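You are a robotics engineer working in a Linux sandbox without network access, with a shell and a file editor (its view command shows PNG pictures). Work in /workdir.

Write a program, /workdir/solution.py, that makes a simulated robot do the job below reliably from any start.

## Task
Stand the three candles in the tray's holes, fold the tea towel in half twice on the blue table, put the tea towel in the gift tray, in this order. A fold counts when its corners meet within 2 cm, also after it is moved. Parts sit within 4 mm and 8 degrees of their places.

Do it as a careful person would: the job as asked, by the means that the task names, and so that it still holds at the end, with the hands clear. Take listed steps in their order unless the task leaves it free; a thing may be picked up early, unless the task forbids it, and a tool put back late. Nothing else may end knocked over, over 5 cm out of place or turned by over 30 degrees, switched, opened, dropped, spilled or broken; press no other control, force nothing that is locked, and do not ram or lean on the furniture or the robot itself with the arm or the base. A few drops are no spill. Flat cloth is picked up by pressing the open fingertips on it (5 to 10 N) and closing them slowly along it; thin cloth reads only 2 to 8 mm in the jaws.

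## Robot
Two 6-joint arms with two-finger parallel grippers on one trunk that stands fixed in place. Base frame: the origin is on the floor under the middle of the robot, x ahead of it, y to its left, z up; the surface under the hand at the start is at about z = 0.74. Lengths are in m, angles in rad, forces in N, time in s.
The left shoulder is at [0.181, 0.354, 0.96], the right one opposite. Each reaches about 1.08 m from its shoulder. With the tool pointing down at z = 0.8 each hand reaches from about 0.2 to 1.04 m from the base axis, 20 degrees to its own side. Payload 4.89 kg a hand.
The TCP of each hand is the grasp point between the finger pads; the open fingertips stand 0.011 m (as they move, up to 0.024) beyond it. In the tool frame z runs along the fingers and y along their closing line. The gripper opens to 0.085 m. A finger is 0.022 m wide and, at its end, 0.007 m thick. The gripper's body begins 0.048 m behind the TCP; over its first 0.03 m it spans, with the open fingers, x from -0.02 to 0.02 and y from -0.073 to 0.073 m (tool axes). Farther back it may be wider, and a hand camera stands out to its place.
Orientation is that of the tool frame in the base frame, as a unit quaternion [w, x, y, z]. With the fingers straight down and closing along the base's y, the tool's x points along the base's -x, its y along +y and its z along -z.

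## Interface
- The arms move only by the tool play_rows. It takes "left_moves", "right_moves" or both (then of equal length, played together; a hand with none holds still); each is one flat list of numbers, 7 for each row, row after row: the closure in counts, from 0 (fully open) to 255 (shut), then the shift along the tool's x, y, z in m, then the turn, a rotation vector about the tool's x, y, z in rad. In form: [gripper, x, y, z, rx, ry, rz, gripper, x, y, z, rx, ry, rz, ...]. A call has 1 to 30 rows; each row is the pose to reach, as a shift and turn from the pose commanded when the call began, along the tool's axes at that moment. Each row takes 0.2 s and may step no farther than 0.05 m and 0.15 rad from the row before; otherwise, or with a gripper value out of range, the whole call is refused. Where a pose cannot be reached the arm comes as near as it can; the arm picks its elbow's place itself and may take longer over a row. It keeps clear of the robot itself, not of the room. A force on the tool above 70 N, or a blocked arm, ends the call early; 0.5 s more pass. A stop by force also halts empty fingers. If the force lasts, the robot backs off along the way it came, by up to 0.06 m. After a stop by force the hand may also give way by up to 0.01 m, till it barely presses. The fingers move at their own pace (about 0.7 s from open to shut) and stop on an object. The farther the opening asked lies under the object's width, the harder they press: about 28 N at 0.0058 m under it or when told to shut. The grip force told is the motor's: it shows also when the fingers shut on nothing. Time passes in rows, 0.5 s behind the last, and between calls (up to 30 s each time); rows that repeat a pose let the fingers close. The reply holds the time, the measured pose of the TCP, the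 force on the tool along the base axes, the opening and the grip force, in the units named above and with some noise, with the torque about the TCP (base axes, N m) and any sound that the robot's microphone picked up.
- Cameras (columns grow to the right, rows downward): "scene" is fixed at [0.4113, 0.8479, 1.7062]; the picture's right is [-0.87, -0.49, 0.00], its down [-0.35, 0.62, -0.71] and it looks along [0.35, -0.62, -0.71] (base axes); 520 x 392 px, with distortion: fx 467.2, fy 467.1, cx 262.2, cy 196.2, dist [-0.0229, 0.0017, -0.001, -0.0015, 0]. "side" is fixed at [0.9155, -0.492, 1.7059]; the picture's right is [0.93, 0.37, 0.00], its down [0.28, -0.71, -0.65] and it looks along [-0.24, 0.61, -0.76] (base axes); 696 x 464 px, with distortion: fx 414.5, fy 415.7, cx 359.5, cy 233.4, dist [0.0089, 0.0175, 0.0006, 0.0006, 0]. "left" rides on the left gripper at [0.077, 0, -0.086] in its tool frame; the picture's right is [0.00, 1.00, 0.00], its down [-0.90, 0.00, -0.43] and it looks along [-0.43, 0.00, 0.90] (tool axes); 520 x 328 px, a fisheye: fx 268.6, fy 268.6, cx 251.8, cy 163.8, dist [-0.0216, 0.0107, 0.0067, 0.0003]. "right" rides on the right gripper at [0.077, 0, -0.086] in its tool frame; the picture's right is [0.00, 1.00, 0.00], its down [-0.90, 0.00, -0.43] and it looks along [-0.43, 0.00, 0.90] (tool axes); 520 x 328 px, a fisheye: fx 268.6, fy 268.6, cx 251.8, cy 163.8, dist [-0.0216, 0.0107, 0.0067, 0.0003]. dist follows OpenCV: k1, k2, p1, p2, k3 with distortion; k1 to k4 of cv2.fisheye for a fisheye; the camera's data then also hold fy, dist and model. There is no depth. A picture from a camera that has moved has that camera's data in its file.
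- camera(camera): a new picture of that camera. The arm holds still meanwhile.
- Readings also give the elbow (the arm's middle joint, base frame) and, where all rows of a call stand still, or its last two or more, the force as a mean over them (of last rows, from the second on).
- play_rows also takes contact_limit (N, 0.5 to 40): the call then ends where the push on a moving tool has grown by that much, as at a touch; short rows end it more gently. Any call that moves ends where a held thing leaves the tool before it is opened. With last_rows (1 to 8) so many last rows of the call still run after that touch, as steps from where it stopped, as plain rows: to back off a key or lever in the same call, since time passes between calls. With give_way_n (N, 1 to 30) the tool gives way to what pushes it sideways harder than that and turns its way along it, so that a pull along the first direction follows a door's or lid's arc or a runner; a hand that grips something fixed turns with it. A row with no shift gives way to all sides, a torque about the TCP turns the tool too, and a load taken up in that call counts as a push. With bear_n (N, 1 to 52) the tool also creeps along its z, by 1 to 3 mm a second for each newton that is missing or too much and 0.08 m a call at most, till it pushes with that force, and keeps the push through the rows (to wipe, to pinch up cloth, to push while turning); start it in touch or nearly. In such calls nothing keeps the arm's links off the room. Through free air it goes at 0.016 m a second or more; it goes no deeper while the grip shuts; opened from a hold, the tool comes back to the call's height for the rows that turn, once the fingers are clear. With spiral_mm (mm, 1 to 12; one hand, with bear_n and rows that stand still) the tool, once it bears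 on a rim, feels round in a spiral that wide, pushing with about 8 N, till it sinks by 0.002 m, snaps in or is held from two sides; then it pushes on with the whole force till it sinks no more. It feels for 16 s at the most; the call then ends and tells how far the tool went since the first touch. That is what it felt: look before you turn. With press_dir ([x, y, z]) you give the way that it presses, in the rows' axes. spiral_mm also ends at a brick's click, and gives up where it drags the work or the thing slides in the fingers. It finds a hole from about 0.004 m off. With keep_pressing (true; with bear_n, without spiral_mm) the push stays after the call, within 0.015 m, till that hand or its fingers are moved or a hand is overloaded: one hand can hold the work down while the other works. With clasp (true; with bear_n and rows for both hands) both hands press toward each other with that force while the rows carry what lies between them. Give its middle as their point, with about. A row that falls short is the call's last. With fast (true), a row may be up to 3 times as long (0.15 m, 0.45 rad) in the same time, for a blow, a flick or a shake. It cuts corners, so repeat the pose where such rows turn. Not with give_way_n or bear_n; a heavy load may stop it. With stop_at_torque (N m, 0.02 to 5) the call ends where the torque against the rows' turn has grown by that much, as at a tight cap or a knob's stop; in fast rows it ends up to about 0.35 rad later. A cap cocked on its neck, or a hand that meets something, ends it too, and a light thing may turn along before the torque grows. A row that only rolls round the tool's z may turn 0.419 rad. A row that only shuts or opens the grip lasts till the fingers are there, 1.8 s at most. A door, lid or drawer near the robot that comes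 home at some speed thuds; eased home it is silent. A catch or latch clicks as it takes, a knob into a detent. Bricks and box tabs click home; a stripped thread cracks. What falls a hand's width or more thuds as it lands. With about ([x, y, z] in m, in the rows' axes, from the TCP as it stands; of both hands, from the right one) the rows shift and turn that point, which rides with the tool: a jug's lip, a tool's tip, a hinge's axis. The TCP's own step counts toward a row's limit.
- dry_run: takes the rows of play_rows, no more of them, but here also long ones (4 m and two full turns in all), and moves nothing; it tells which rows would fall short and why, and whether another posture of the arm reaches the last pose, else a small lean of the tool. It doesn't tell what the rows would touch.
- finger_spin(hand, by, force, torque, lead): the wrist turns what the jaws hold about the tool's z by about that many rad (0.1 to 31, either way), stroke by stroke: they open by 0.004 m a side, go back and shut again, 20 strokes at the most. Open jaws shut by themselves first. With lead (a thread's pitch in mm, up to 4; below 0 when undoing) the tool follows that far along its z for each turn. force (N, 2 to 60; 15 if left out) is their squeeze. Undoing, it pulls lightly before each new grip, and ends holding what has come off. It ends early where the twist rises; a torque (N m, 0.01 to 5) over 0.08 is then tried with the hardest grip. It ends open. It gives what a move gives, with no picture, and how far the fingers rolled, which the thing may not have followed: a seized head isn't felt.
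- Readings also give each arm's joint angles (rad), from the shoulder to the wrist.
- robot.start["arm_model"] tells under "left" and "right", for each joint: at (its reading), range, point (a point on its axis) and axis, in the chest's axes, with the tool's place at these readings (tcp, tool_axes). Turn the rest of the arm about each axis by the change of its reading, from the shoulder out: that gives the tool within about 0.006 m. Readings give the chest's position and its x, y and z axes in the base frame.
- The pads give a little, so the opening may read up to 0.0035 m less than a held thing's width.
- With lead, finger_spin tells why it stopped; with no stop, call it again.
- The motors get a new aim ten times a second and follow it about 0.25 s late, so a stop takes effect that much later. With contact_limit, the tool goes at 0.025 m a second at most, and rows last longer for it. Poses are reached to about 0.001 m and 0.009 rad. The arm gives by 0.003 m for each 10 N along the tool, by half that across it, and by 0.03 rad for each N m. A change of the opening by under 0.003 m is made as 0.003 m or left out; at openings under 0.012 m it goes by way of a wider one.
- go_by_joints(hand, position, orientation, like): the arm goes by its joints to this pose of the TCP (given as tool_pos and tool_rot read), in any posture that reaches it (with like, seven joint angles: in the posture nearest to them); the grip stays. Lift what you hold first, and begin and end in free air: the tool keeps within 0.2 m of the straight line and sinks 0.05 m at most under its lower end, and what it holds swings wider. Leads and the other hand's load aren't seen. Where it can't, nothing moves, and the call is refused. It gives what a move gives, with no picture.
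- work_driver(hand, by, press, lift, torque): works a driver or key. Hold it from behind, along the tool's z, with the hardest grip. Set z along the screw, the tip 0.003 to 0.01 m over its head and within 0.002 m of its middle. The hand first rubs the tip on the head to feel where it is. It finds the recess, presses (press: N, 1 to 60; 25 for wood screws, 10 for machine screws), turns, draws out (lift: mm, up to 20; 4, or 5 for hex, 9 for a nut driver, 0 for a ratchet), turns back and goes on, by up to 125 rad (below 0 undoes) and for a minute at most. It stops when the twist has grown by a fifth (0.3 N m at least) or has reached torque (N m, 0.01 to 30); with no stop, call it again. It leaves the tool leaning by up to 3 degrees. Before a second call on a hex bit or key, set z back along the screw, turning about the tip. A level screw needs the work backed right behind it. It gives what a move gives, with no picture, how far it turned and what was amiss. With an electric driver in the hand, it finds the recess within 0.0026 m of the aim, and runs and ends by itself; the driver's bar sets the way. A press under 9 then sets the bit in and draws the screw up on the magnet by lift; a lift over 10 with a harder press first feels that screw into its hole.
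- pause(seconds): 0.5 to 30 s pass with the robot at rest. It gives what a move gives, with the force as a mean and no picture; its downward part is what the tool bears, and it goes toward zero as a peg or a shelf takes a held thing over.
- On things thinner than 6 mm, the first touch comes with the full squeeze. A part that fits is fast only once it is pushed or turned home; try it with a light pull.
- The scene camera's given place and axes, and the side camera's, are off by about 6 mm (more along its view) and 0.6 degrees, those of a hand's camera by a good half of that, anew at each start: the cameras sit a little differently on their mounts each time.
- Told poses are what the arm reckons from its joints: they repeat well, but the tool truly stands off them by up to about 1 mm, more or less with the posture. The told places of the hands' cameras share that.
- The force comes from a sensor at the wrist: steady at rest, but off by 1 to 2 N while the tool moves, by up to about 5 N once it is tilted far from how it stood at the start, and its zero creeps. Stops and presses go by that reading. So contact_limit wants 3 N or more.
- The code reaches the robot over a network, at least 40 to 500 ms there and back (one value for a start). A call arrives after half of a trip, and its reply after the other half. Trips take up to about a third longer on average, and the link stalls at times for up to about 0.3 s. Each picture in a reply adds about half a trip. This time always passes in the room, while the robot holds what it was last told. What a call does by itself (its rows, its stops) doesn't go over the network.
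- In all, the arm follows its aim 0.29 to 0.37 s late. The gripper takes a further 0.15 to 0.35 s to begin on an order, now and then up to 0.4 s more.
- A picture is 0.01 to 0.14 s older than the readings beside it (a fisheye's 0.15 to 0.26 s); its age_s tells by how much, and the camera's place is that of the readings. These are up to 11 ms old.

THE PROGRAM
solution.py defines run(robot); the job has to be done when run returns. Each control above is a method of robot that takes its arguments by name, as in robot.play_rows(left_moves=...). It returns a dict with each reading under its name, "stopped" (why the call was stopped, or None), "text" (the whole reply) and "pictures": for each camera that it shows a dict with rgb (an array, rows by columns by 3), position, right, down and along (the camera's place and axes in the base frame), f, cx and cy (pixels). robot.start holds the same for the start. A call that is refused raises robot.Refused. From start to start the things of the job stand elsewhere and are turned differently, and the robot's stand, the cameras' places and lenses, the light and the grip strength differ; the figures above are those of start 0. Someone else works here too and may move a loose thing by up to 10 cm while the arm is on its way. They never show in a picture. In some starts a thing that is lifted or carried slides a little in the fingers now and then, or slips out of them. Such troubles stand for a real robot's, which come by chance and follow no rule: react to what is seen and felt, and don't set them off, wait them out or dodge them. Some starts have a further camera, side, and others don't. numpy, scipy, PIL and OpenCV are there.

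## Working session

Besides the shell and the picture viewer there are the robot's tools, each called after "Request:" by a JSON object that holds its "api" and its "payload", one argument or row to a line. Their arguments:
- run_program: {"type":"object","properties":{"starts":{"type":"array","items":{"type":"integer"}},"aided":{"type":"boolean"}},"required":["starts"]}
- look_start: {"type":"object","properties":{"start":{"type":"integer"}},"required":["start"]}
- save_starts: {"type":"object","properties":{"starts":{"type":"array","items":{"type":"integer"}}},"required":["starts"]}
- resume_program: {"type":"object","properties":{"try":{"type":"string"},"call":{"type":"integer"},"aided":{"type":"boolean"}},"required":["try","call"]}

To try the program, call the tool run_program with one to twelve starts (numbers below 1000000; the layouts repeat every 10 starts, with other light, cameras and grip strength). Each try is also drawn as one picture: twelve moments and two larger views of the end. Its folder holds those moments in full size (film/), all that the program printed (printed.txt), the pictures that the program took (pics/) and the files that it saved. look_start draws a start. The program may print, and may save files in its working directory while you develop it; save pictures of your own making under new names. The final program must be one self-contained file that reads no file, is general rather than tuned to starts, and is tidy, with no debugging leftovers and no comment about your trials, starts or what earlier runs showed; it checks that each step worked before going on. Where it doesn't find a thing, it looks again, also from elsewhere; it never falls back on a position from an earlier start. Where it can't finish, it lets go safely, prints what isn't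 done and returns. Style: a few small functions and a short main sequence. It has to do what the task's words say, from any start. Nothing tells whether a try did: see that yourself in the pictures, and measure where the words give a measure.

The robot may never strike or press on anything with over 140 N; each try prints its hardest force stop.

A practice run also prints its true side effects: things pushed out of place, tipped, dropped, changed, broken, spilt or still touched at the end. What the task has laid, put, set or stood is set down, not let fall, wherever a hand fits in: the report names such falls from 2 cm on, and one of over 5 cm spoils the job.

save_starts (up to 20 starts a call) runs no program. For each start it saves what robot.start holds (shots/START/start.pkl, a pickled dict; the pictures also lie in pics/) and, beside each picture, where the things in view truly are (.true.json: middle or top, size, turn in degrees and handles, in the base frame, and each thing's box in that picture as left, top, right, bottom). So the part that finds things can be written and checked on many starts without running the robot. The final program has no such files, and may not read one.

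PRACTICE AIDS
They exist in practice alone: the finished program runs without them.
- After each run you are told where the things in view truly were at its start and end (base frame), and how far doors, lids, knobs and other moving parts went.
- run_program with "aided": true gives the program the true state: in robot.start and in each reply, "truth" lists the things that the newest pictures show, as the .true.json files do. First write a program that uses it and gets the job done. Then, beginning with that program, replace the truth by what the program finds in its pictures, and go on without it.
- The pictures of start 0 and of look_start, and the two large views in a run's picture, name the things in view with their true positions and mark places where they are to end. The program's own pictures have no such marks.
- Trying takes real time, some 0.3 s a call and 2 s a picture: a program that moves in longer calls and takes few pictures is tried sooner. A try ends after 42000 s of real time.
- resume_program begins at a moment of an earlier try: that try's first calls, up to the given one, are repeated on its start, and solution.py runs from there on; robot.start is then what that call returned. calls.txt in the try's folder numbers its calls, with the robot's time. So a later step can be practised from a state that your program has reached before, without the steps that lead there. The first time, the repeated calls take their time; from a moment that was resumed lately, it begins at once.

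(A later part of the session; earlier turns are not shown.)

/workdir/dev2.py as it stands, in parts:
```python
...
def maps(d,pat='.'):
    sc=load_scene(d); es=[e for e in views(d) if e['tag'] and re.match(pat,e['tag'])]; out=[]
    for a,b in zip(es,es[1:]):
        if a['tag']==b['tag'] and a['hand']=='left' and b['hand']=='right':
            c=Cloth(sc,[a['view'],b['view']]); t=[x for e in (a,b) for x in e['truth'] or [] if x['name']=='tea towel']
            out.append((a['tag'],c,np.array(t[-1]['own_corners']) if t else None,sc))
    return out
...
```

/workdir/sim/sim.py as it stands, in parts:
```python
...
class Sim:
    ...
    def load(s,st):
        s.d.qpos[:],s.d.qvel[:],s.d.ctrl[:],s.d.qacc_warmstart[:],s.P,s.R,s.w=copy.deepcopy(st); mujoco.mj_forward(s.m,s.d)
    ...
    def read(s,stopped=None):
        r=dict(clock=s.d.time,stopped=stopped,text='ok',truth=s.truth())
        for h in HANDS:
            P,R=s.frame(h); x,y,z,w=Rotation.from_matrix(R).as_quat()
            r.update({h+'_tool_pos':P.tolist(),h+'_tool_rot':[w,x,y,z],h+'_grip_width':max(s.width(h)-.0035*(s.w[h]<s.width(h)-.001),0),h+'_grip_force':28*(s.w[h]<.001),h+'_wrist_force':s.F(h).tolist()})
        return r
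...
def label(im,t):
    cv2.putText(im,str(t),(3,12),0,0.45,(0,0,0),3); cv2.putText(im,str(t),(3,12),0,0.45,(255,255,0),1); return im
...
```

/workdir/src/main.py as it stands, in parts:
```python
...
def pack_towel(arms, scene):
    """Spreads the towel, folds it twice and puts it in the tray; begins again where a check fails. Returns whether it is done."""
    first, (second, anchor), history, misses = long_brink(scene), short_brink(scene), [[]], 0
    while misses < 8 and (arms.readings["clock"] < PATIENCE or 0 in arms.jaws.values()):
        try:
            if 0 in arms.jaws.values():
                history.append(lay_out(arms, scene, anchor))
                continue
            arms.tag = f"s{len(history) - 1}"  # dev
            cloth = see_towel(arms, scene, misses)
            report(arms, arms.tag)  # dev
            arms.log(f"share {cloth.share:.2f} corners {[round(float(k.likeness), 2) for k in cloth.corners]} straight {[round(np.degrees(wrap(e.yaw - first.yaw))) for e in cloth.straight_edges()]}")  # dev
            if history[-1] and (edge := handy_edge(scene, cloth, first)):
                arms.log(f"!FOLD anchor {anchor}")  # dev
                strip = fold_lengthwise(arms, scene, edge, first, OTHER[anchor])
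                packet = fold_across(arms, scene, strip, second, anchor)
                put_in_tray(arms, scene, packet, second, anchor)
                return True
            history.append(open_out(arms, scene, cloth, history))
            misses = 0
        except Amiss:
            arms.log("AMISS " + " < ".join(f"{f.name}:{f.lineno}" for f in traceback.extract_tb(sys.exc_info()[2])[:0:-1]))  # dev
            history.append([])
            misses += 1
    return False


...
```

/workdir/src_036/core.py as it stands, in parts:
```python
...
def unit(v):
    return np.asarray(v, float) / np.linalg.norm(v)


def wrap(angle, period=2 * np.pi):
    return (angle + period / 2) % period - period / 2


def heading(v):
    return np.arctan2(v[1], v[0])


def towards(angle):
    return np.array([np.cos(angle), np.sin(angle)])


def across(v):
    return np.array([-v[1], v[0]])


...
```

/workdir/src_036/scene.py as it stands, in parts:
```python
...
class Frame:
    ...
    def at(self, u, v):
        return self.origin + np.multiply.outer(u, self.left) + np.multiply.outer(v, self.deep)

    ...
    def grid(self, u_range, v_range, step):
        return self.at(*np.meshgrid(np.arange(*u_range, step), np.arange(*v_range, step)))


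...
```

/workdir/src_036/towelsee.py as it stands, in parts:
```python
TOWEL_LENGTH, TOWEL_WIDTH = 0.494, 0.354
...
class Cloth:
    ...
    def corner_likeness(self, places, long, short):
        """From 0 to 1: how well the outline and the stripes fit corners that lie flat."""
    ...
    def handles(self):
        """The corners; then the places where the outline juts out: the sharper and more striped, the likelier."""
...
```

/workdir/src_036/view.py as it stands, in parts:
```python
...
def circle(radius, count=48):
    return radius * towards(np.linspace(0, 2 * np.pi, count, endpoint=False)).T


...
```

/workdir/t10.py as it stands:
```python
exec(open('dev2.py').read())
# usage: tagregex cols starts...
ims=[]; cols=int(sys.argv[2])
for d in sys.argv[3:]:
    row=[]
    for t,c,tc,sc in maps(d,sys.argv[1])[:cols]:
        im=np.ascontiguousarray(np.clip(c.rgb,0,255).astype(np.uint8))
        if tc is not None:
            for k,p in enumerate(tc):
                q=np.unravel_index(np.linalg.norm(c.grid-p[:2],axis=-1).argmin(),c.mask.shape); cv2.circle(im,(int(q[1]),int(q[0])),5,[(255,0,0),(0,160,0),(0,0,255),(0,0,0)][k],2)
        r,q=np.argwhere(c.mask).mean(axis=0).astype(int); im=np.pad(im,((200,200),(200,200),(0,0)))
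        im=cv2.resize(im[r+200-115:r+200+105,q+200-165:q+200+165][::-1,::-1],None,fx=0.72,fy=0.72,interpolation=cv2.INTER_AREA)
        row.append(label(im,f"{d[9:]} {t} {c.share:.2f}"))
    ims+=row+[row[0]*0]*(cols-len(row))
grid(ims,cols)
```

Request:
{"api": "run_program", "payload": {
  "starts": [160,161,162,163,164,165,166,167,168,169,170,171],
  "aided": true
}}

```text
start 160: the program ran to its end; ended at 590 s after 218 calls; force stops 0; side effects: none; picture: runs/036_start160/film.png
truly, at the start (base frame, m): amber candle middle [0.885, 0.536, 0.775], turned 33.0 degrees; amber candle middle [0.749, 0.362, 0.775], turned -16.0 degrees; amber candle middle [0.906, 0.397, 0.775], turned 48.0 degrees; tea towel middle [0.901, 0.202, 0.765], its own corners [[1.019, 0.278, 0.741], [0.942, 0.158, 0.741], [0.789, 0.153, 0.741], [0.863, 0.262, 0.792]], 23% lying open; blue table top [0.98, 0.12, 0.74], turned -90.0 degrees; gift tray top [0.825, -0.215, 0.745], turned -90.0 degrees
truly, at the end (base frame, m): amber candle middle [1.009, -0.14, 0.78], turned -23.0 degrees; amber candle middle [1.009, -0.289, 0.78], turned -66.0 degrees; amber candle middle [1.008, -0.214, 0.78], turned -1.0 degrees; tea towel middle [0.814, 0.365, 0.75], its own corners [[0.77, 0.128, 0.745], [0.769, 0.375, 0.741], [0.816, 0.64, 0.741], [0.808, 0.312, 0.749]], 38% lying open; blue table top [0.98, 0.12, 0.74], turned -90.0 degrees; gift tray top [0.825, -0.215, 0.745], turned -90.0 degrees
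Not done: the tea towel isn't folded twice and in the tray.

start 161: the program ran to its end; ended at 606 s after 215 calls; force stops 0; side effects: none; picture: runs/036_start161/film.png
truly, at the start (base frame, m): amber candle middle [0.776, -0.135, 0.775], turned -27.0 degrees; amber candle middle [0.883, -0.255, 0.775], turned -168.0 degrees; amber candle middle [0.828, -0.33, 0.775], turned 164.0 degrees; tea towel middle [0.634, -0.41, 0.765], its own corners [[0.774, -0.461, 0.741], [0.638, -0.466, 0.741], [0.543, -0.347, 0.746], [0.672, -0.27, 0.741]], 25% lying open; blue table top [0.707, -0.608, 0.74], turned -135.0 degrees; gift tray top [0.36, -0.735, 0.745], turned -135.0 degrees; gift tray middle [0.389, -0.764, 0.76], turned -135.0 degrees
truly, at the end (base frame, m): amber candle middle [0.438, -0.917, 0.78], turned -101.0 degrees; amber candle middle [0.543, -0.812, 0.78], turned 144.0 degrees; amber candle middle [0.492, -0.866, 0.78], turned 111.0 degrees; tea towel middle [0.908, -0.352, 0.746], its own corners [[1.13, -0.498, 0.741], [0.939, -0.081, 0.747], [0.656, -0.206, 0.741], [0.918, -0.613, 0.741]], 76% lying open; blue table top [0.707, -0.608, 0.74], turned -135.0 degrees; gift tray top [0.36, -0.735, 0.745], turned -135.0 degrees
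Not done: the tea towel isn't folded twice and in the tray.

start 162: the program ran to its end; ended at 570 s after 249 calls; force stops 0; side effects: none; picture: runs/036_start162/film.png
truly, at the start (base frame, m): amber candle middle [0.776, 0.403, 0.775], turned -129.0 degrees; amber candle middle [0.91, 0.201, 0.775], turned -69.0 degrees; amber candle middle [0.666, 0.258, 0.775], turned 165.0 degrees; tea towel middle [0.846, 0.015, 0.764], its own corners [[0.977, 0.08, 0.741], [0.869, -0.035, 0.741], [0.717, -0.025, 0.741], [0.857, 0.107, 0.764]], 23% lying open; blue table top [0.93, -0.03, 0.74], turned -90.0 degrees; gift tray top [0.775, -0.365, 0.745], turned -90.0 degrees; gift tray middle [0.815, -0.365, 0.76], turned -90.0 degrees
truly, at the end (base frame, m): amber candle middle [0.956, -0.292, 0.78], turned 180.0 degrees; amber candle middle [0.957, -0.367, 0.78], turned -114.0 degrees; amber candle middle [0.957, -0.44, 0.78], turned 116.0 degrees; tea towel middle [0.893, 0.167, 0.746], its own corners [[0.942, 0.47, 0.741], [0.702, 0.07, 0.741], [0.951, -0.112, 0.748], [0.855, 0.17, 0.745]], 45% lying open; blue table top [0.93, -0.03, 0.74], turned -90.0 degrees; gift tray top [0.773, -0.366, 0.745], turned -90.0 degrees
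Not done: the tea towel isn't folded twice and in the tray.

start 163: the program ran to its end; ended at 573 s after 241 calls; force stops 0; side effects: none; picture: runs/036_start163/film.png
truly, at the start (base frame, m): amber candle middle [0.85, 0.51, 0.775], turned -94.0 degrees; amber candle middle [0.977, 0.351, 0.775], turned 175.0 degrees; amber candle middle [0.702, 0.506, 0.775], turned 164.0 degrees; tea towel middle [0.73, 0.155, 0.764], its own corners [[0.851, 0.257, 0.741], [0.782, 0.121, 0.741], [0.623, 0.076, 0.741], [0.681, 0.262, 0.751]], 27% lying open; blue table top [0.93, 0.07, 0.74], turned -90.0 degrees; gift tray top [0.775, -0.265, 0.745], turned -90.0 degrees
truly, at the end (base frame, m): amber candle middle [0.961, -0.19, 0.78], turned -141.0 degrees; amber candle middle [0.96, -0.264, 0.78], turned 132.0 degrees; amber candle middle [0.96, -0.338, 0.78], turned 104.0 degrees; tea towel middle [0.911, 0.154, 0.743], its own corners [[0.905, -0.092, 0.746], [0.91, 0.395, 0.744], [0.941, 0.401, 0.752], [0.942, -0.091, 0.753]], 40% lying open; blue table top [0.93, 0.07, 0.74], turned -90.0 degrees; gift tray top [0.775, -0.265, 0.745], turned -90.0 degrees
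Not done: the tea towel isn't folded twice and in the tray.

start 164: the program ran to its end; ended at 587 s after 211 calls; force stops 0; side effects: none; picture: runs/036_start164/film.png
truly, at the start (base frame, m): amber candle middle [0.827, 0.371, 0.775], turned -161.0 degrees; amber candle middle [0.921, 0.363, 0.775], turned -11.0 degrees; amber candle middle [0.768, 0.184, 0.775], turned -103.0 degrees; tea towel middle [0.946, 0.028, 0.765], its own corners [[1.045, 0.14, 0.741], [0.991, 0.003, 0.741], [0.846, -0.046, 0.741], [0.916, 0.082, 0.798]], 22% lying open; blue table top [1.03, -0.03, 0.74], turned -90.0 degrees; gift tray top [0.875, -0.365, 0.745], turned -90.0 degrees
truly, at the end (base frame, m): amber candle middle [1.06, -0.366, 0.78], turned 143.0 degrees; amber candle middle [1.061, -0.291, 0.78], turned -61.0 degrees; amber candle middle [1.061, -0.438, 0.78], turned -141.0 degrees; tea towel middle [0.988, 0.09, 0.75], its own corners [[1.013, 0.311, 0.741], [1.041, -0.159, 0.743], [0.804, -0.065, 0.742], [1.038, 0.312, 0.749]], 44% lying open; blue table top [1.03, -0.03, 0.74], turned -90.0 degrees; gift tray top [0.876, -0.365, 0.745], turned -90.0 degrees
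Not done: the tea towel isn't folded twice and in the tray.

start 165: the program ran to its end; ended at 414 s after 185 calls; force stops 0; side effects: none; picture: runs/036_start165/film.png
truly, at the start (base frame, m): amber candle middle [0.794, 0.244, 0.775], turned 112.0 degrees; amber candle middle [0.681, 0.401, 0.775], turned 148.0 degrees; amber candle middle [0.9, 0.286, 0.775], turned -167.0 degrees; tea towel middle [0.816, 0.042, 0.763], its own corners [[0.943, 0.12, 0.741], [0.861, -0.001, 0.741], [0.704, -0.03, 0.741], [0.783, 0.123, 0.758]], 23% lying open; blue table top [0.93, -0.03, 0.74], turned -90.0 degrees; gift tray top [0.775, -0.365, 0.745], turned -90.0 degrees; gift tray middle [0.815, -0.365, 0.76], turned -90.0 degrees
truly, at the end (base frame, m): amber candle middle [0.957, -0.439, 0.78], turned 68.0 degrees; amber candle middle [0.957, -0.365, 0.78], turned 90.0 degrees; amber candle middle [0.958, -0.291, 0.78], turned 147.0 degrees; tea towel middle [0.771, -0.36, 0.75], its own corners [[0.892, -0.278, 0.75], [0.895, -0.277, 0.747], [0.892, -0.278, 0.746], [0.881, -0.291, 0.751]], 26% lying open; blue table top [0.93, -0.03, 0.74], turned -90.0 degrees; gift tray top [0.775, -0.365, 0.745], turned -90.0 degrees
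Done.

start 166: the program ran to its end; ended at 352 s after 167 calls; force stops 0; side effects: none; picture: runs/036_start166/film.png
truly, at the start (base frame, m): amber candle middle [0.86, 0.249, 0.775], turned -47.0 degrees; amber candle middle [0.982, 0.297, 0.775], turned 72.0 degrees; amber candle middle [0.778, 0.225, 0.775], turned -70.0 degrees; tea towel middle [0.774, -0.097, 0.763], its own corners [[0.892, -0.006, 0.741], [0.829, -0.136, 0.741], [0.655, -0.16, 0.741], [0.755, -0.02, 0.774]], 24% lying open; blue table top [0.93, -0.13, 0.74], turned -90.0 degrees; gift tray top [0.775, -0.465, 0.745], turned -90.0 degrees; gift tray middle [0.815, -0.465, 0.76], turned -90.0 degrees
truly, at the end (base frame, m): amber candle middle [0.956, -0.466, 0.78], turned -93.0 degrees; amber candle middle [0.956, -0.392, 0.78], turned 23.0 degrees; amber candle middle [0.958, -0.54, 0.78], turned -119.0 degrees; tea towel middle [0.769, -0.474, 0.75], its own corners [[0.895, -0.548, 0.751], [0.89, -0.546, 0.756], [0.884, -0.556, 0.753], [0.892, -0.553, 0.746]], 26% lying open; blue table top [0.93, -0.13, 0.74], turned -90.0 degrees; gift tray top [0.774, -0.466, 0.745], turned -90.0 degrees
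Done.

start 167: the program ran to its end; ended at 448 s after 188 calls; force stops 0; side effects: none; picture: runs/036_start167/film.png
truly, at the start (base frame, m): amber candle middle [0.839, 0.218, 0.775], turned 136.0 degrees; amber candle middle [0.713, 0.262, 0.775], turned 138.0 degrees; amber candle middle [0.827, 0.316, 0.775], turned -84.0 degrees; tea towel middle [0.836, 0.011, 0.764], its own corners [[0.957, 0.085, 0.741], [0.861, -0.041, 0.741], [0.731, -0.012, 0.741], [0.823, 0.062, 0.79]], 23% lying open; blue table top [0.98, -0.08, 0.74], turned -90.0 degrees; gift tray top [0.825, -0.415, 0.745], turned -90.0 degrees; gift tray middle [0.865, -0.415, 0.76], turned -90.0 degrees
truly, at the end (base frame, m): amber candle middle [1.009, -0.414, 0.78], turned 98.0 degrees; amber candle middle [1.01, -0.488, 0.78], turned 88.0 degrees; amber candle middle [1.01, -0.34, 0.78], turned -134.0 degrees; tea towel middle [0.823, -0.404, 0.749], its own corners [[0.941, -0.32, 0.756], [0.948, -0.327, 0.749], [0.951, -0.335, 0.749], [0.946, -0.324, 0.751]], 26% lying open; blue table top [0.98, -0.08, 0.74], turned -90.0 degrees; gift tray top [0.825, -0.415, 0.745], turned -90.0 degrees
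Done.

start 168: the program ran to its end; ended at 602 s after 232 calls; force stops 0; side effects: none; picture: runs/036_start168/film.png
truly, at the start (base frame, m): amber candle middle [0.829, 0.578, 0.775], turned 94.0 degrees; amber candle middle [0.913, 0.55, 0.775], turned 41.0 degrees; amber candle middle [0.778, 0.49, 0.775], turned 105.0 degrees; tea towel middle [0.855, 0.067, 0.762], its own corners [[0.979, 0.164, 0.741], [0.894, 0.039, 0.741], [0.728, 0.017, 0.741], [0.807, 0.142, 0.768]], 23% lying open; blue table top [0.98, 0.07, 0.74], turned -90.0 degrees; gift tray top [0.825, -0.265, 0.745], turned -90.0 degrees
truly, at the end (base frame, m): amber candle middle [1.009, -0.267, 0.78], turned 29.0 degrees; amber candle middle [1.009, -0.191, 0.78], turned -16.0 degrees; amber candle middle [1.009, -0.34, 0.78], turned 41.0 degrees; tea towel middle [0.882, 0.17, 0.743], its own corners [[0.999, -0.066, 0.756], [0.965, 0.375, 0.76], [0.744, 0.433, 0.741], [0.715, -0.056, 0.744]], 78% lying open; blue table top [0.98, 0.07, 0.74], turned -90.0 degrees; gift tray top [0.825, -0.265, 0.745], turned -90.0 degrees
Not done: the tea towel isn't folded twice and in the tray.

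start 169: the program ran to its end; ended at 551 s after 239 calls; force stops 0; side effects: none; picture: runs/036_start169/film.png
truly, at the start (base frame, m): amber candle middle [0.64, 0.277, 0.775], turned 176.0 degrees; amber candle middle [1.046, 0.446, 0.775], turned -91.0 degrees; amber candle middle [0.898, 0.38, 0.775], turned 147.0 degrees; tea towel middle [0.75, 0.09, 0.763], its own corners [[0.891, 0.159, 0.741], [0.775, 0.043, 0.741], [0.642, 0.102, 0.741], [0.65, 0.223, 0.741]], 27% lying open; blue table top [0.93, 0.07, 0.74], turned -90.0 degrees; gift tray top [0.775, -0.265, 0.745], turned -90.0 degrees
truly, at the end (base frame, m): amber candle middle [0.96, -0.34, 0.78], turned 131.0 degrees; amber candle middle [0.959, -0.19, 0.78], turned -136.0 degrees; amber candle middle [0.96, -0.265, 0.78], turned 101.0 degrees; tea towel middle [0.772, -0.256, 0.749], its own corners [[0.897, -0.183, 0.746], [0.88, -0.175, 0.757], [0.891, -0.174, 0.748], [0.9, -0.182, 0.748]], 26% lying open; blue table top [0.93, 0.07, 0.74], turned -90.0 degrees; gift tray top [0.775, -0.265, 0.745], turned -90.0 degrees
Done.

start 170: the program ran to its end; ended at 596 s after 248 calls; force stops 0; side effects: none; picture: runs/036_start170/film.png
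truly, at the start (base frame, m): amber candle middle [0.885, 0.536, 0.775], turned 33.0 degrees; amber candle middle [0.749, 0.362, 0.775], turned -16.0 degrees; amber candle middle [0.906, 0.397, 0.775], turned 48.0 degrees; tea towel middle [0.9, 0.203, 0.765], its own corners [[1.019, 0.279, 0.741], [0.942, 0.158, 0.741], [0.789, 0.154, 0.741], [0.863, 0.263, 0.792]], 23% lying open; blue table top [0.98, 0.12, 0.74], turned -90.0 degrees; gift tray top [0.825, -0.215, 0.745], turned -90.0 degrees; gift tray middle [0.865, -0.215, 0.76], turned -90.0 degrees
truly, at the end (base frame, m): amber candle middle [1.008, -0.14, 0.78], turned -21.0 degrees; amber candle middle [1.007, -0.288, 0.78], turned -65.0 degrees; amber candle middle [1.006, -0.214, 0.78], turned -1.0 degrees; tea towel middle [0.913, 0.248, 0.745], its own corners [[0.943, -0.032, 0.741], [0.743, 0.32, 0.742], [0.96, 0.551, 0.757], [0.742, 0.147, 0.746]], 48% lying open; blue table top [0.98, 0.12, 0.74], turned -90.0 degrees; gift tray top [0.823, -0.214, 0.745], turned -90.0 degrees
Not done: the tea towel isn't folded twice and in the tray.

start 171: the program ran to its end; ended at 585 s after 204 calls; force stops 0; side effects: none; picture: runs/036_start171/film.png
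truly, at the start (base frame, m): amber candle middle [0.776, -0.135, 0.775], turned -27.0 degrees; amber candle middle [0.883, -0.255, 0.775], turned -168.0 degrees; amber candle middle [0.828, -0.33, 0.775], turned 164.0 degrees; tea towel middle [0.634, -0.41, 0.765], its own corners [[0.774, -0.461, 0.741], [0.638, -0.466, 0.741], [0.543, -0.347, 0.746], [0.672, -0.269, 0.741]], 25% lying open; blue table top [0.707, -0.608, 0.74], turned -135.0 degrees; gift tray top [0.361, -0.735, 0.745], turned -135.0 degrees; gift tray middle [0.389, -0.764, 0.76], turned -135.0 degrees
truly, at the end (base frame, m): amber candle middle [0.439, -0.918, 0.78], turned -100.0 degrees; amber candle middle [0.542, -0.813, 0.78], turned 142.0 degrees; amber candle middle [0.491, -0.866, 0.78], turned 116.0 degrees; tea towel middle [0.714, -0.307, 0.745], its own corners [[0.923, -0.202, 0.742], [0.6, -0.527, 0.747], [0.485, -0.428, 0.741], [0.747, -0.097, 0.743]], 69% lying open; blue table top [0.707, -0.608, 0.74], turned -135.0 degrees; gift tray top [0.361, -0.735, 0.745], turned -135.0 degrees
Not done: the tea towel isn't folded twice and in the tray.
```

```bash
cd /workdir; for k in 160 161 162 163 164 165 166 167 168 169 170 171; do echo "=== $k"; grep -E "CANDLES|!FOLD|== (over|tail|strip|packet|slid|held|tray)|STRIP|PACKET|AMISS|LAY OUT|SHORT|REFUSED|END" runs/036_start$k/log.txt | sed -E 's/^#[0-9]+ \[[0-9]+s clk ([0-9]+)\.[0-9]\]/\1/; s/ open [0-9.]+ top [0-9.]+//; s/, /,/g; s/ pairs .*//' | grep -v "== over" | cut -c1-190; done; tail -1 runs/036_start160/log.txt
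```

```text
=== 160
133 CANDLES True
590 END the tea towel isn't folded twice and in the tray
=== 161
116 CANDLES True
605 END the tea towel isn't folded twice and in the tray
=== 162
61 SHORT 0.514 stopped in row 4 (right hand): the held thing left the tool; the commanded pose is now the measured one r:[ 0.765  0.108  0.91   0.641  0.054 -0.001] w=0.0300 F=[-1.3  0.7  0.
165 CANDLES True
264 !FOLD anchor left
306 == tail [([-2,2],1.0),([4,6],1.02)] span 0.492 far 0.296: [[245,2,0],[-246,-2,0],[-247,55,69],[238,61,68]]
315 == strip: [[248,-8,0],[-246,-1,0],[-241,1,2],[245,5,2]]
315 STRIP depths [176,178,180,182,182,182] length 0.493
367 == tail [([-27,-17],1.02),([-23,3],1.05)] span 0.190 far 0.412: [[92,-2,0],[60,84,83],[60,87,78],[65,1,0]]
367 AMISS fold_across:1625
367 LAY OUT ['left','right']
570 END the tea towel isn't folded twice and in the tray
=== 163
176 CANDLES True
197 SHORT 0.580 stopped in row 4 (left hand): the held thing left the tool; the commanded pose is now the measured one l:[ 0.815  0.218  0.881 -0.875  0.001 -0.002] w=0.0000 F=[ 0.  -0.2 -0.
496 !FOLD anchor left
529 == tail [([16,9],0.85),([-10,1],1.03)] span 0.488 far 0.296: [[-246,0,0],[238,-3,0],[244,52,69],[-241,62,66]]
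539 == strip: [[-254,-13,0],[231,-22,0],[239,3,6],[-247,4,6]]
539 STRIP depths [182,186,189,189,189,186] length 0.494
552 AMISS check_strip:1591 < fold_lengthwise:1602
552 LAY OUT ['left','right']
573 END the tea towel isn't folded twice and in the tray
=== 164
140 CANDLES True
382 !FOLD anchor right
420 == tail [([5,-2],0.93),([4,6],0.96)] span 0.485 far 0.296: [[250,0,0],[-235,-2,2],[-236,55,69],[246,63,71]]
432 == strip: [[251,1,0],[-237,-14,2],[-244,3,1],[240,-1,3]]
432 STRIP depths [182,182,183,179,176,176] length 0.496
449 SHORT 0.027 the right forearm leant on something,up to 16 N r:[ 1.027  0.01   0.765 -0.183  0.867  0.59 ] w=0.0000 F=[-1.1 -1.1  0.4]
449 SHORT 0.034 the right forearm leant on something,up to 16 N l:[ 0.772  0.016  0.768 -0.207  0.427 -0.138] w=0.0000 F=[1.7 0.7 4.6]
452 SHORT 0.056 the right forearm leant on something,up to 37 N | hardest press of base,trunk or arm so far: 34 N l:[ 0.771  0.024  0.877 -0.221  0.435 -0.145] w=0.0821 F=[-1.7  8.1 -3.3]
452 SHORT 0.292 the right forearm leant on something,up to 37 N | hardest press of base,trunk or arm so far: 34 N r:[ 1.031  0.006  0.869 -0.186  0.865  0.59 ] w=0.0851 F=[ 1.2 -5.7  0. ]
459 AMISS take_edge:1520 < fold_across:1622
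586 END the tea towel isn't folded twice and in the tray
=== 165
111 CANDLES True
259 !FOLD anchor left
291 == tail [([-3,5],1.0),([3,9],0.95)] span 0.494 far 0.296: [[245,0,0],[-245,-3,0],[-242,51,71],[243,56,70]]
301 == strip: [[245,0,0],[-246,-3,0],[-240,-1,2],[247,1,1]]
301 STRIP depths [178,179,180,178,177,178] length 0.498
353 == tail [([-27,-10],1.04),([-30,12],0.9)] span 0.175 far 0.412: [[83,-1,0],[71,86,80],[71,88,76],[76,1,0]]
363 == packet: [[84,-1,1],[84,-1,3],[83,7,6],[76,1,0]]
363 PACKET box 256 x 188 fill 0.964 middle [ -7. 124.]
377 == slid: [[87,-23,-5],[87,-24,-1],[87,-16,4],[79,-21,-6]]
402 == held: [[84,-77,35],[85,-74,33],[86,-75,29],[66,-104,36]]
409 == tray: [[88,-64,9],[89,-61,6],[88,-64,5],[75,-76,10]]
409 PACKET box 252 x 184 fill 0.961 middle [  -1. -188.]
413 END None
=== 166
118 CANDLES True
190 !FOLD anchor right
231 == tail [([-1,3],0.97),([8,11],0.92)] span 0.487 far 0.296: [[249,4,0],[-239,2,2],[-243,49,72],[242,58,73]]
241 == strip: [[249,4,0],[-239,2,0],[-247,-2,2],[242,-2,0]]
241 STRIP depths [176,175,177,178,178,179] length 0.498
294 == tail [([-21,6],0.94),([-16,-8],0.99)] span 0.178 far 0.412: [[-74,75,83],[-80,2,2],[-90,3,0],[-83,78,78]]
304 == packet: [[-81,-3,3],[-79,2,2],[-90,3,0],[-87,4,5]]
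304 PACKET box 252 x 182 fill 0.985 middle [ -2. 123.]
316 == slid: [[-82,-23,-4],[-79,-15,-10],[-90,-14,-10],[-87,-17,3]]
342 == held: [[-79,-78,41],[-78,-93,41],[-85,-107,42],[-84,-73,29]]
349 == tray: [[-82,-59,10],[-80,-64,15],[-90,-70,12],[-87,-62,5]]
349 PACKET box 252 x 182 fill 0.950 middle [  -5. -188.]
352 END None
=== 167
99 CANDLES True
291 !FOLD anchor left
325 == tail [([12,4],0.87),([-12,26],1.01)] span 0.495 far 0.296: [[257,59,64],[-227,33,77],[-246,1,0],[246,-1,3]]
335 == strip: [[252,5,3],[-238,-9,0],[-246,1,0],[247,-1,0]]
335 STRIP depths [182,183,182,183,181,180] length 0.496
387 == tail [([-24,-29],0.81),([-38,27],0.86)] span 0.180 far 0.412: [[92,-1,0],[62,89,78],[54,88,82],[89,-1,3]]
397 == packet: [[92,0,0],[86,2,4],[79,-4,5],[89,-1,2]]
397 PACKET box 255 x 187 fill 0.968 middle [ -1. 122.]
411 == slid: [[93,-18,-14],[87,-19,-1],[80,-27,-3],[90,-23,-5]]
437 == held: [[84,-91,50],[83,-78,32],[74,-73,40],[83,-82,45]]
444 == tray: [[93,-65,15],[86,-57,8],[78,-54,8],[89,-59,10]]
444 PACKET box 252 x 185 fill 0.959 middle [   8. -185.]
448 END None
=== 168
131 CANDLES True
602 END the tea towel isn't folded twice and in the tray
=== 169
114 CANDLES True
227 !FOLD anchor left
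261 == tail [([20,6],0.75),([-14,5],0.89)] span 0.488 far 0.296: [[255,57,67],[-232,54,73],[-244,-1,0],[239,0,0]]
271 == strip: [[241,5,0],[-244,-3,4],[-247,-27,0],[236,-3,0]]
271 STRIP depths [191,190,188,180,178,174] length 0.495
285 AMISS check_strip:1591 < fold_lengthwise:1602
285 LAY OUT ['left','right']
380 !FOLD anchor left
425 == tail [([4,4],0.94),([0,10],0.57)] span 0.490 far 0.296: [[-244,50,71],[242,57,69],[241,0,0],[-245,4,13]]
435 == strip: [[-240,0,3],[247,4,2],[241,-7,0],[-247,3,0]]
435 STRIP depths [178,177,177,178,178,176] length 0.500
490 == tail [([-25,-7],1.07),([-29,-1],0.85)] span 0.185 far 0.412: [[76,86,78],[88,3,0],[89,0,7],[70,84,84]]
501 == packet: [[81,2,8],[88,3,0],[89,0,4],[79,-6,4]]
501 PACKET box 256 x 182 fill 0.983 middle [ -1. 123.]
514 == slid: [[86,-17,4],[92,-16,-3],[93,-19,-1],[84,-25,-1]]
540 == held: [[81,-70,29],[66,-124,43],[85,-71,28],[80,-69,34]]
547 == tray: [[82,-58,5],[90,-75,16],[91,-64,7],[83,-55,7]]
547 PACKET box 254 x 184 fill 0.957 middle [   6. -187.]
551 END None
=== 170
129 CANDLES True
202 !FOLD anchor left
244 == tail [([1,-4],0.87),([4,0],0.91)] span 0.489 far 0.296: [[244,2,5],[-244,-1,1],[-247,57,74],[239,65,68]]
254 == strip: [[247,-9,4],[-243,0,0],[-244,-3,2],[247,1,4]]
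254 STRIP depths [177,178,181,177,178,178] length 0.496
302 == tail [([-17,8],0.8),([-23,-15],0.98)] span 0.184 far 0.412: [[76,-17,0],[92,78,69],[97,79,69],[88,-2,0]]
312 == packet: [[76,-17,3],[81,8,7],[82,10,10],[88,-2,0]]
312 PACKET box 280 x 186 fill 0.952 middle [ -1. 127.]
312 AMISS see_packet:1614 < fold_across:1628
411 SHORT 0.013  l:[ 0.772  0.644  0.827  0.006  0.002 -0.004] w=0.0405 F=[ 0.5  0.1 -1.2]
595 END the tea towel isn't folded twice and in the tray
=== 171
63 SHORT 0.292  r:[ 0.21  -0.598  1.03  -0.787  0.423  0.001] w=0.0847 F=[-0.7 -0.2  0.3]
63 REFUSED row 1 steps farther than a row can; nothing moved
129 CANDLES True
560 !FOLD anchor right
579 AMISS take_edge:1520 < fold_lengthwise:1599
585 END the tea towel isn't folded twice and in the tray
#218 [6591s clk 590.4] END the tea towel isn't folded twice and in the tray
```

```bash
cd /workdir; for k in 160 161 168 171 163 162 170; do echo "=== $k"; grep -E "chosen|taut|share|!FOLD|LAY" runs/036_start$k/log.txt | sed -E 's/^#[0-9]+ \[[0-9]+s clk ([0-9]+)\.[0-9]\] //; s/ l:\[.*//; s/corners //; s/straight //; s/, /,/g; s/share/\n/; s/chosen //' | tr '\n' '|' | sed 's/|| /\n/g; s/^| //' | cut -c1-120; echo; done; sed -i 's/fx=0.72,fy=0.72/fx=0.62,fy=0.62/' t10.py; python3 t10.py 's[0-9]+$' 14 036_start160 036_start161 036_start168 036_start171; python3 - <<'EOF'
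import cv2, numpy as np
m=cv2.imread('/workdir/pics/m.png'); h=m.shape[0]//4; w=m.shape[1]//2
rows=[m[i*h:(i+1)*h,j*w:(j+1)*w] for i in range(4) for j in range(2)]
cv2.imwrite('/workdir/pics/m.png',np.vstack(rows)); print(np.vstack(rows).shape)
EOF
```

```text
=== 160
0.23 [] []|l2:0.39/61
0.41 [0.98] []|l2:0.30/115 r0:0.37/46|taut 0.346 True
0.31 [0.82,0.74] []|l3:0.82/1
0.49 [0.87,0.87,0.75,0.73] []|l3:0.75/6 r1:0.87/4|taut 0.492 True
0.62 [1.0] []|EL0:1.00/4 r1:0.48/58|taut 0.362 True
0.75 [0.92] []|l0:0.92/47
0.29 [0.81] []|l0:0.57/17 r1:0.81/67|taut 0.356 True
0.61 [0.72] []|El3:0.56/37 R2:0.72/3|taut 0.378 True
0.71 [0.95,0.8] []|El0:0.30/56 R1:0.80/2|taut 0.362 True
0.74 [0.98,0.92] []|EL3:0.57/21 R2:0.98/3|taut 0.355 True
0.75 [0.98,0.79] []|EL0:0.28/4 R1:0.98/3|taut 0.350 True
0.78 [0.98,0.96] []|l2:0.98/4|

=== 161
0.24 [0.73] []|l3:0.73/1
0.51 [] []|l0:1.05/130
0.31 [0.8,0.78] []|l0:1.05/86
0.26 [0.82,0.73] []|l1:1.05/81
0.38 [0.98,0.97,0.81] []|l1:0.81/145 r0:0.98/3|taut 0.421 True
0.40 [0.74] []|l1:0.51/123
0.32 [0.74] []|l2:0.44/92 r0:0.74/24|taut 0.374 True
0.35 [] []|l1:0.57/2
0.29 [] []|l2:0.60/34 r3:0.51/35|taut 0.374 True
0.45 [0.83] []|l1:0.44/80
0.35 [0.9,0.74] []|l2:0.42/13 r0:0.90/111|taut 0.406 True
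0.38 [0.91] []|l1:0.91/1
0.37 [0.79] []|l1:0.79/35 r0:0.53/43|taut 0.403 True|

=== 168
0.23 [] []|l0:0.60/13
0.45 [0.97,0.85,0.78] []|l0:0.85/2 r2:0.97/3|taut 0.529 True
0.57 [0.89,0.8] []|EL3:0.80/4 r2:0.56/38|taut 0.402 True
0.75 [0.98,0.84] []|EL0:0.98/1 r1:0.52/35|taut 0.438 True
0.81 [0.93,0.92] []|EL3:0.93/1 R2:0.55/17|taut 0.381 True
0.82 [0.98,0.95] []|EL0:0.98/3 R1:0.54/15|taut 0.380 True
0.49 [] []|l3:0.56/24
0.49 [] []|l3:0.60/7 r1:0.55/13|taut 0.443 True
0.53 [0.98] []|El3:0.38/23 R2:0.98/5|taut 0.385 True
0.64 [0.86,0.75] []|l1:0.86/4
0.59 [0.97] []|l1:0.40/38 r3:0.97/7|taut 0.482 True
0.60 [0.98,0.78] []|EL2:0.98/3 r3:0.47/5|taut 0.401 True
0.77 [0.97,0.73] []|EL1:0.73/16 r0:0.48/22|taut 0.421 True|

=== 171
0.25 [0.74] []|l3:0.74/2
0.39 [] []|l3:0.53/44 r1:0.36/79|taut 0.406 True
0.56 [0.99] []|l0:0.99/2
0.40 [0.94] []|l0:0.59/10 r2:0.94/2|taut 0.509 True
0.43 [] []|l0:0.60/5
0.31 [] []|l0:0.39/7 r2:0.54/83|taut 0.398 True
0.51 [0.92] [99]|l3:0.92/1
0.57 [0.91] []|El3:0.39/37 R2:0.91/3|taut 0.386 True
0.67 [0.82,0.82] []|l0:0.82/11
0.43 [] []|l0:0.21/61 r2:0.60/1|taut 0.445 True
0.47 [0.79] []|El0:0.29/52 R1:0.79/3|taut 0.377 True
0.74 [0.75] [59]|!FOLD anchor right|

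=== 163
0.25 [] []|l0:0.58/3
0.27 [] []|l1:1.05/92
0.31 [0.92] []|l0:1.05/73
0.26 [] []|l2:1.05/46
0.19 [] []|l1:1.05/59
0.42 [0.92] []|l3:0.26/109 r1:0.92/2|taut 0.337 True
0.52 [0.99] []|l2:0.99/3
0.41 [0.73] []|l2:0.43/34 r0:0.60/63|taut 0.454 True
0.53 [0.98,0.75] []|EL1:0.75/2 r0:0.56/5|taut 0.417 True
0.76 [0.94,0.85,0.79] [12]|!FOLD anchor left|LAY OUT ['left','right']|taut 0.452 True|

=== 162
0.24 [] []|l3:0.50/58
0.33 [0.73] []|l3:0.60/3 r1:0.73/62|taut 0.431 True
0.59 [1.0] []|EL0:1.00/2 r1:0.42/66|taut 0.444 True
0.69 [0.99,0.95] [19,19]|!FOLD anchor left|LAY OUT ['left','right']
0.35 [0.99,0.86,0.84,0.76] [-8]|l1:0.99/164 r0:0.86/4|taut 0.433 True
0.40 [0.94,0.7] []|l3:0.94/118
0.30 [0.95,0.85,0.85] []|l3:0.46/119 r1:0.85/73|taut 0.382 True
0.40 [0.97,0.72] []|l0:0.97/1
0.37 [0.75] []|l0:0.75/1 r2:0.53/3|taut 0.508 True|

=== 170
0.23 [] []|l0:0.41/14
0.38 [0.94,0.74] [-176]|l0:0.48/27 r2:0.94/36|taut 0.418 True
0.65 [0.99,0.95,0.77] [25,25]|!FOLD anchor left
0.28 [] []|l2:1.05/196
0.27 [0.96,0.75] []|l0:1.05/139
0.18 [] []|l1:1.05/128
0.14 [0.81] []|l1:1.05/34
0.28 [0.95,0.91] []|l3:1.05/125
0.23 [0.78] []|l3:1.05/55
0.26 [0.91,0.84,0.83] []|l1:1.05/35
0.39 [0.73,0.73,0.71] []|l2:0.73/25 r0:0.71/14|taut 0.547 True|

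(1088, 1435, 3)
```

View /workdir/pics/m.png

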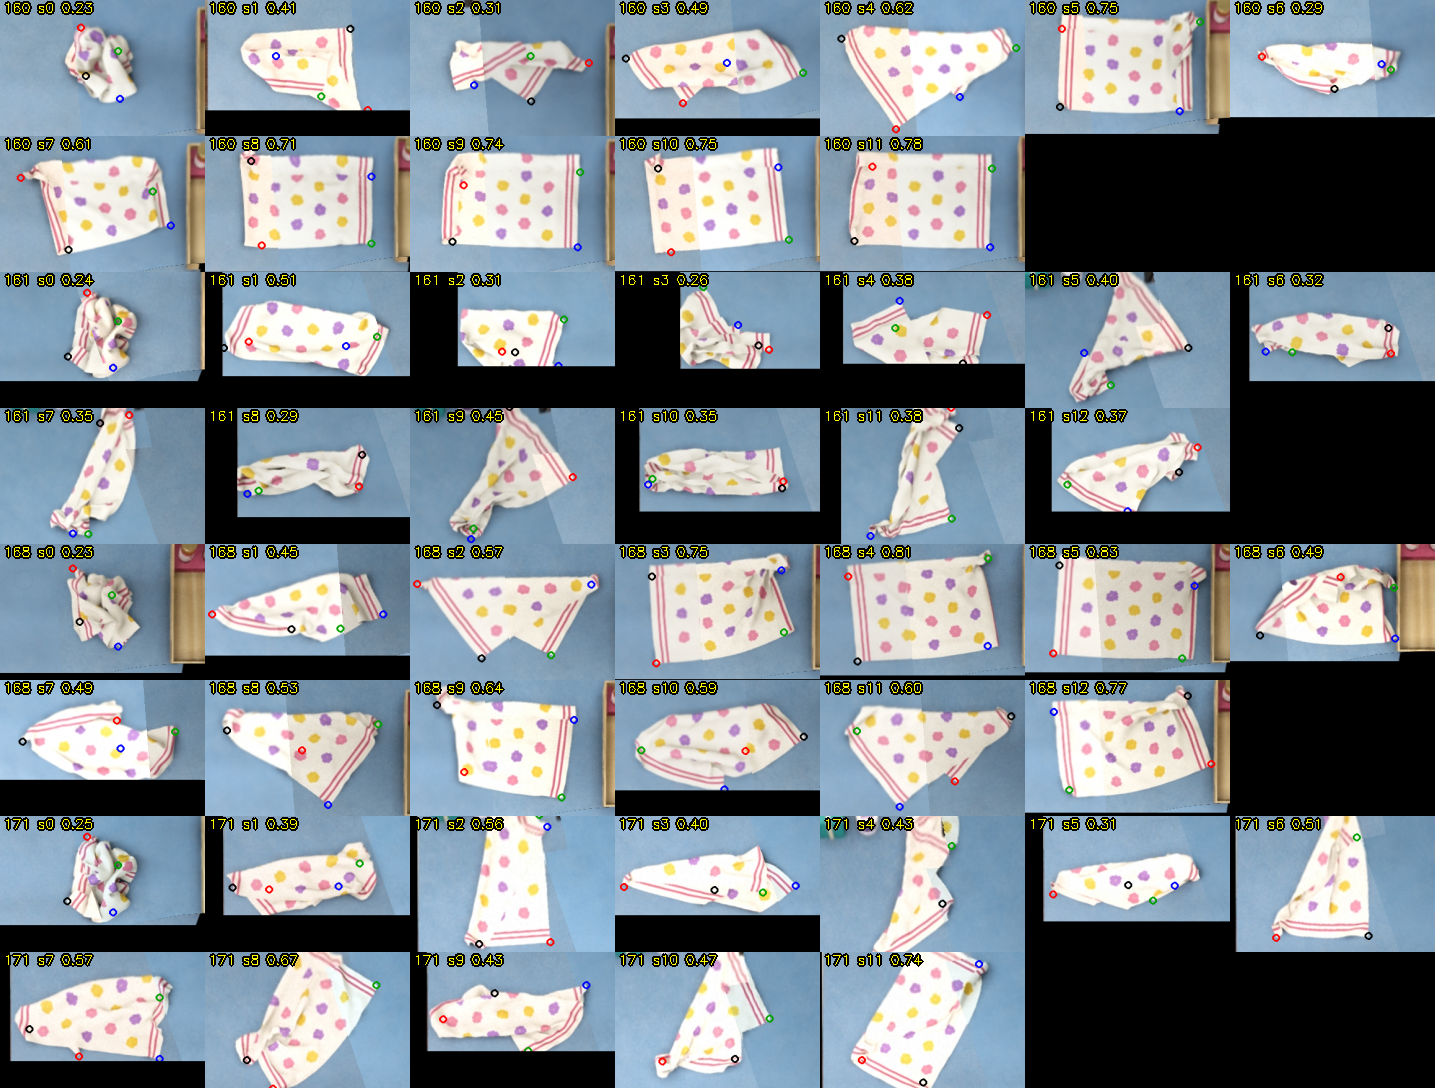

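```bash
cd /workdir; cat > t52.py <<'EOF'
import sys, glob, pickle, os
exec(open('dev2.py').read())
def short_edges(c):
    out=[]
    def likeness(place, short, corner):
        fits=np.array([[*(place+sh),*towards(heading(short)+t)] for sh in circle(0.004,8) for t in (-.15,0,.15)])
        shorts=fits[:,2:]; side=np.sign(across(short)@corner.long)
        return c.corner_likeness(fits[:,:2],side*shorts[:,::-1]*[-1,1],shorts).max()
    for k,o in itertools.product(c.corners,c.handles()):
        s=o.place-k.place
        if -0.035<np.linalg.norm(s)-TOWEL_WIDTH<0.015 and k.short@unit(s)>0.97:
            out.append((likeness(o.place,-s,k),np.linalg.norm(s),k,o))
    return sorted(out,key=lambda e:-e[0])
runs=sorted(x[5:] for p in sys.argv[1:] for x in glob.glob(f'runs/{p}_start*') if '.' not in x[5:])
for d in runs:
    try: M=maps(d,'s[0-9]+$')
    except Exception as e: continue
    log=open(f'runs/{d}/log.txt').read(); row=[]
    for t,c,tc,sc in M:
        if tc is None: continue
        part=log.split(f'== {t}:')[1].split('== s')[0] if f'== {t}:' in log else ''
        m=re.search(r'chosen (\S+)( \S+)?',part); ch='F' if '!FOLD' in part else '?' if not m else 'T' if not m[2] else ('E' if re.search('[LR]',m[0]) else 'e') if m[1][0]=='E' else 'D'
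        D=np.linalg.norm(tc[:,None,:2]-tc[:,:2],axis=-1); tr=max(D[0,3],D[1,2])
        e=short_edges(c); s=''
        if e:
            lk,L,k,o=e[0]; err=max(np.linalg.norm(tc[:,:2]-p.place,axis=1).min() for p in (k,o))
            s=f"[{lk:.2f} {1000*L:.0f} e{1000*err:.0f} {np.degrees(wrap(heading(k.long)-sc.table.yaw)):.0f}]"
        elif tr>0.33: s=f"({1000*tr:.0f})"
        row.append(s+ch)
        if ch=='F': break
    print(d[9:],' '.join(row))
EOF
(python3 t52.py 036 > /tmp/a.txt 2>&1 & python3 t52.py 035 > /tmp/b.txt 2>&1; wait); cat /tmp/b.txt /tmp/a.txt
```

```text
140 T D [0.31 321 e48 -61]E E T D [0.49 329 e6 63]E E [0.10 332 e13 -83]F
141 T D [0.28 345 e56 121]E E T D E E F
142 T D [0.93 346 e3 -69]E E E E F
143 T D [0.98 341 e4 46]E F
144 T D [0.42 322 e6 -56]E ?
145 T D [0.97 320 e19 60]E E E T D E ?
146 T D [0.32 337 e21 41]E [0.98 319 e33 90]T [0.23 363 e8 -12]D [0.30 340 e4 45]E T D E [0.99 349 e8 91]F
147 T D T D [0.34 328 e9 -53]E [0.07 322 e65 -90]F
148 T D [0.34 321 e6 54]E E F
149 T D E E T D E F
150 T D T D T D E E ?
151 T D E F
160 T D T D [0.68 338 e7 -54]E T D E E E E T
161 T T T T D [0.34 339 e4 118]T D T D [0.39 325 e36 121]T D T D
162 T D E F
163 T T T T T D [0.62 332 e6 60]T D E F
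164 T D E T D [0.73 326 e19 52]E [0.99 331 e12 -93]F
165 T D [0.38 339 e3 48]E E F
166 T D F
167 T D [0.10 328 e54 -68]E E E F
168 T D E E E [0.91 321 e33 -96]E T D E T D E E
169 T D E F
170 T D F
171 T D T D T D T E T D [0.22 322 e3 117]E F
```

```bash
cd /workdir; cat > t53.py <<'EOF'
import sys, glob, pickle, os
exec(open('dev2.py').read())
# cache of all spreading states
runs=sorted(x[5:] for p in sys.argv[1:] for x in glob.glob(f'runs/{p}_start*') if '.' not in x[5:])
out=[]
for d in runs:
    try: M=maps(d,'s[0-9]+$')
    except Exception as e: continue
    log=open(f'runs/{d}/log.txt').read()
    for t,c,tc,sc in M:
        if tc is None: continue
        part=log.split(f'== {t}:')[1]; part=re.split(r'== s\d',part)[0]
        m=re.search(r'chosen (\S+)( \S+)?',part); g=re.search(r'taut (\S+)',part)
        ch='F' if '!FOLD' in part else '?' if not m else 'T' if not m[2] else 'E' if m[1][0]=='E' else 'D'
        c.views=None; c.rgb=np.clip(c.rgb,0,255).astype(np.uint8); c.grid=np.float32(c.grid)
        out.append(dict(run=d,tag=t,cloth=c,true=tc,scene=sc,kind=ch,chosen=m and m[0][7:],gap=g and float(g[1])))
pickle.dump(out,open(f'/tmp/states_{sys.argv[1]}.pkl','wb'))
EOF
(python3 t53.py 036 & python3 t53.py 035; wait); cat > st.py <<'EOF'
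exec(open('/workdir/dev2.py').read())
import glob
ST=[s for f in sorted(glob.glob('/tmp/states_*.pkl')) for s in pickle.load(open(f,'rb'))]
def crop(s,centre,long,short,a=(-0.13,0.07),b=(-0.04,0.16),step=0.001,marks=True):
    c=s['cloth']; A,B=np.meshgrid(np.arange(*a,step),np.arange(*b,step)[::-1]); P=centre+A[...,None]*long+B[...,None]*short
    im=np.dstack([c.at(np.float32(c.rgb[...,k]),P) for k in range(3)]).astype(np.uint8).copy()
    for k,p in enumerate(s['true'] if marks else []):
        x,y=(p[:2]-centre)@long,(p[:2]-centre)@short
        cv2.circle(im,(int((x-a[0])/step),int((b[1]-y)/step)),4,(0,0,0) if p[2]>0.7435 else (0,150,0),2)
    return im
EOF
cat > t54.py <<'EOF'
exec(open('st.py').read())
ims=[]
for prev,s,nxt in zip(ST,ST[1:],ST[2:]):
    if prev['kind']=='E' and s['run']==prev['run'] and s['kind'] in 'ET?':
        c,tc=s['cloth'],s['true']; T=s['scene'].table
        held=[int(x) for x in re.findall(r'[lrLR](\d):',prev['chosen'])]
        pair=(2,3) if held[0] in (0,1) else (0,1)
        ks=[k for k in c.corners if min(np.linalg.norm(tc[i,:2]-k.place) for i in pair)<0.012]
        if not ks: continue
        k=ks[0]; i=min(pair,key=lambda i:np.linalg.norm(tc[i,:2]-k.place)); j=sum(pair)-i
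        im=crop(s,k.place+0.44*k.long,k.long,k.short,a=(-0.12,0.07),b=(-0.05,0.13))
        ims.append(label(im,f"{s['run'][9:]}{s['tag']} g{prev['gap'] or 0:.2f}>{s['gap'] or 0:.2f}{s['kind']}"))
print(len(ims)); grid(ims,7)
EOF
python3 t54.py
```

```text
33
```

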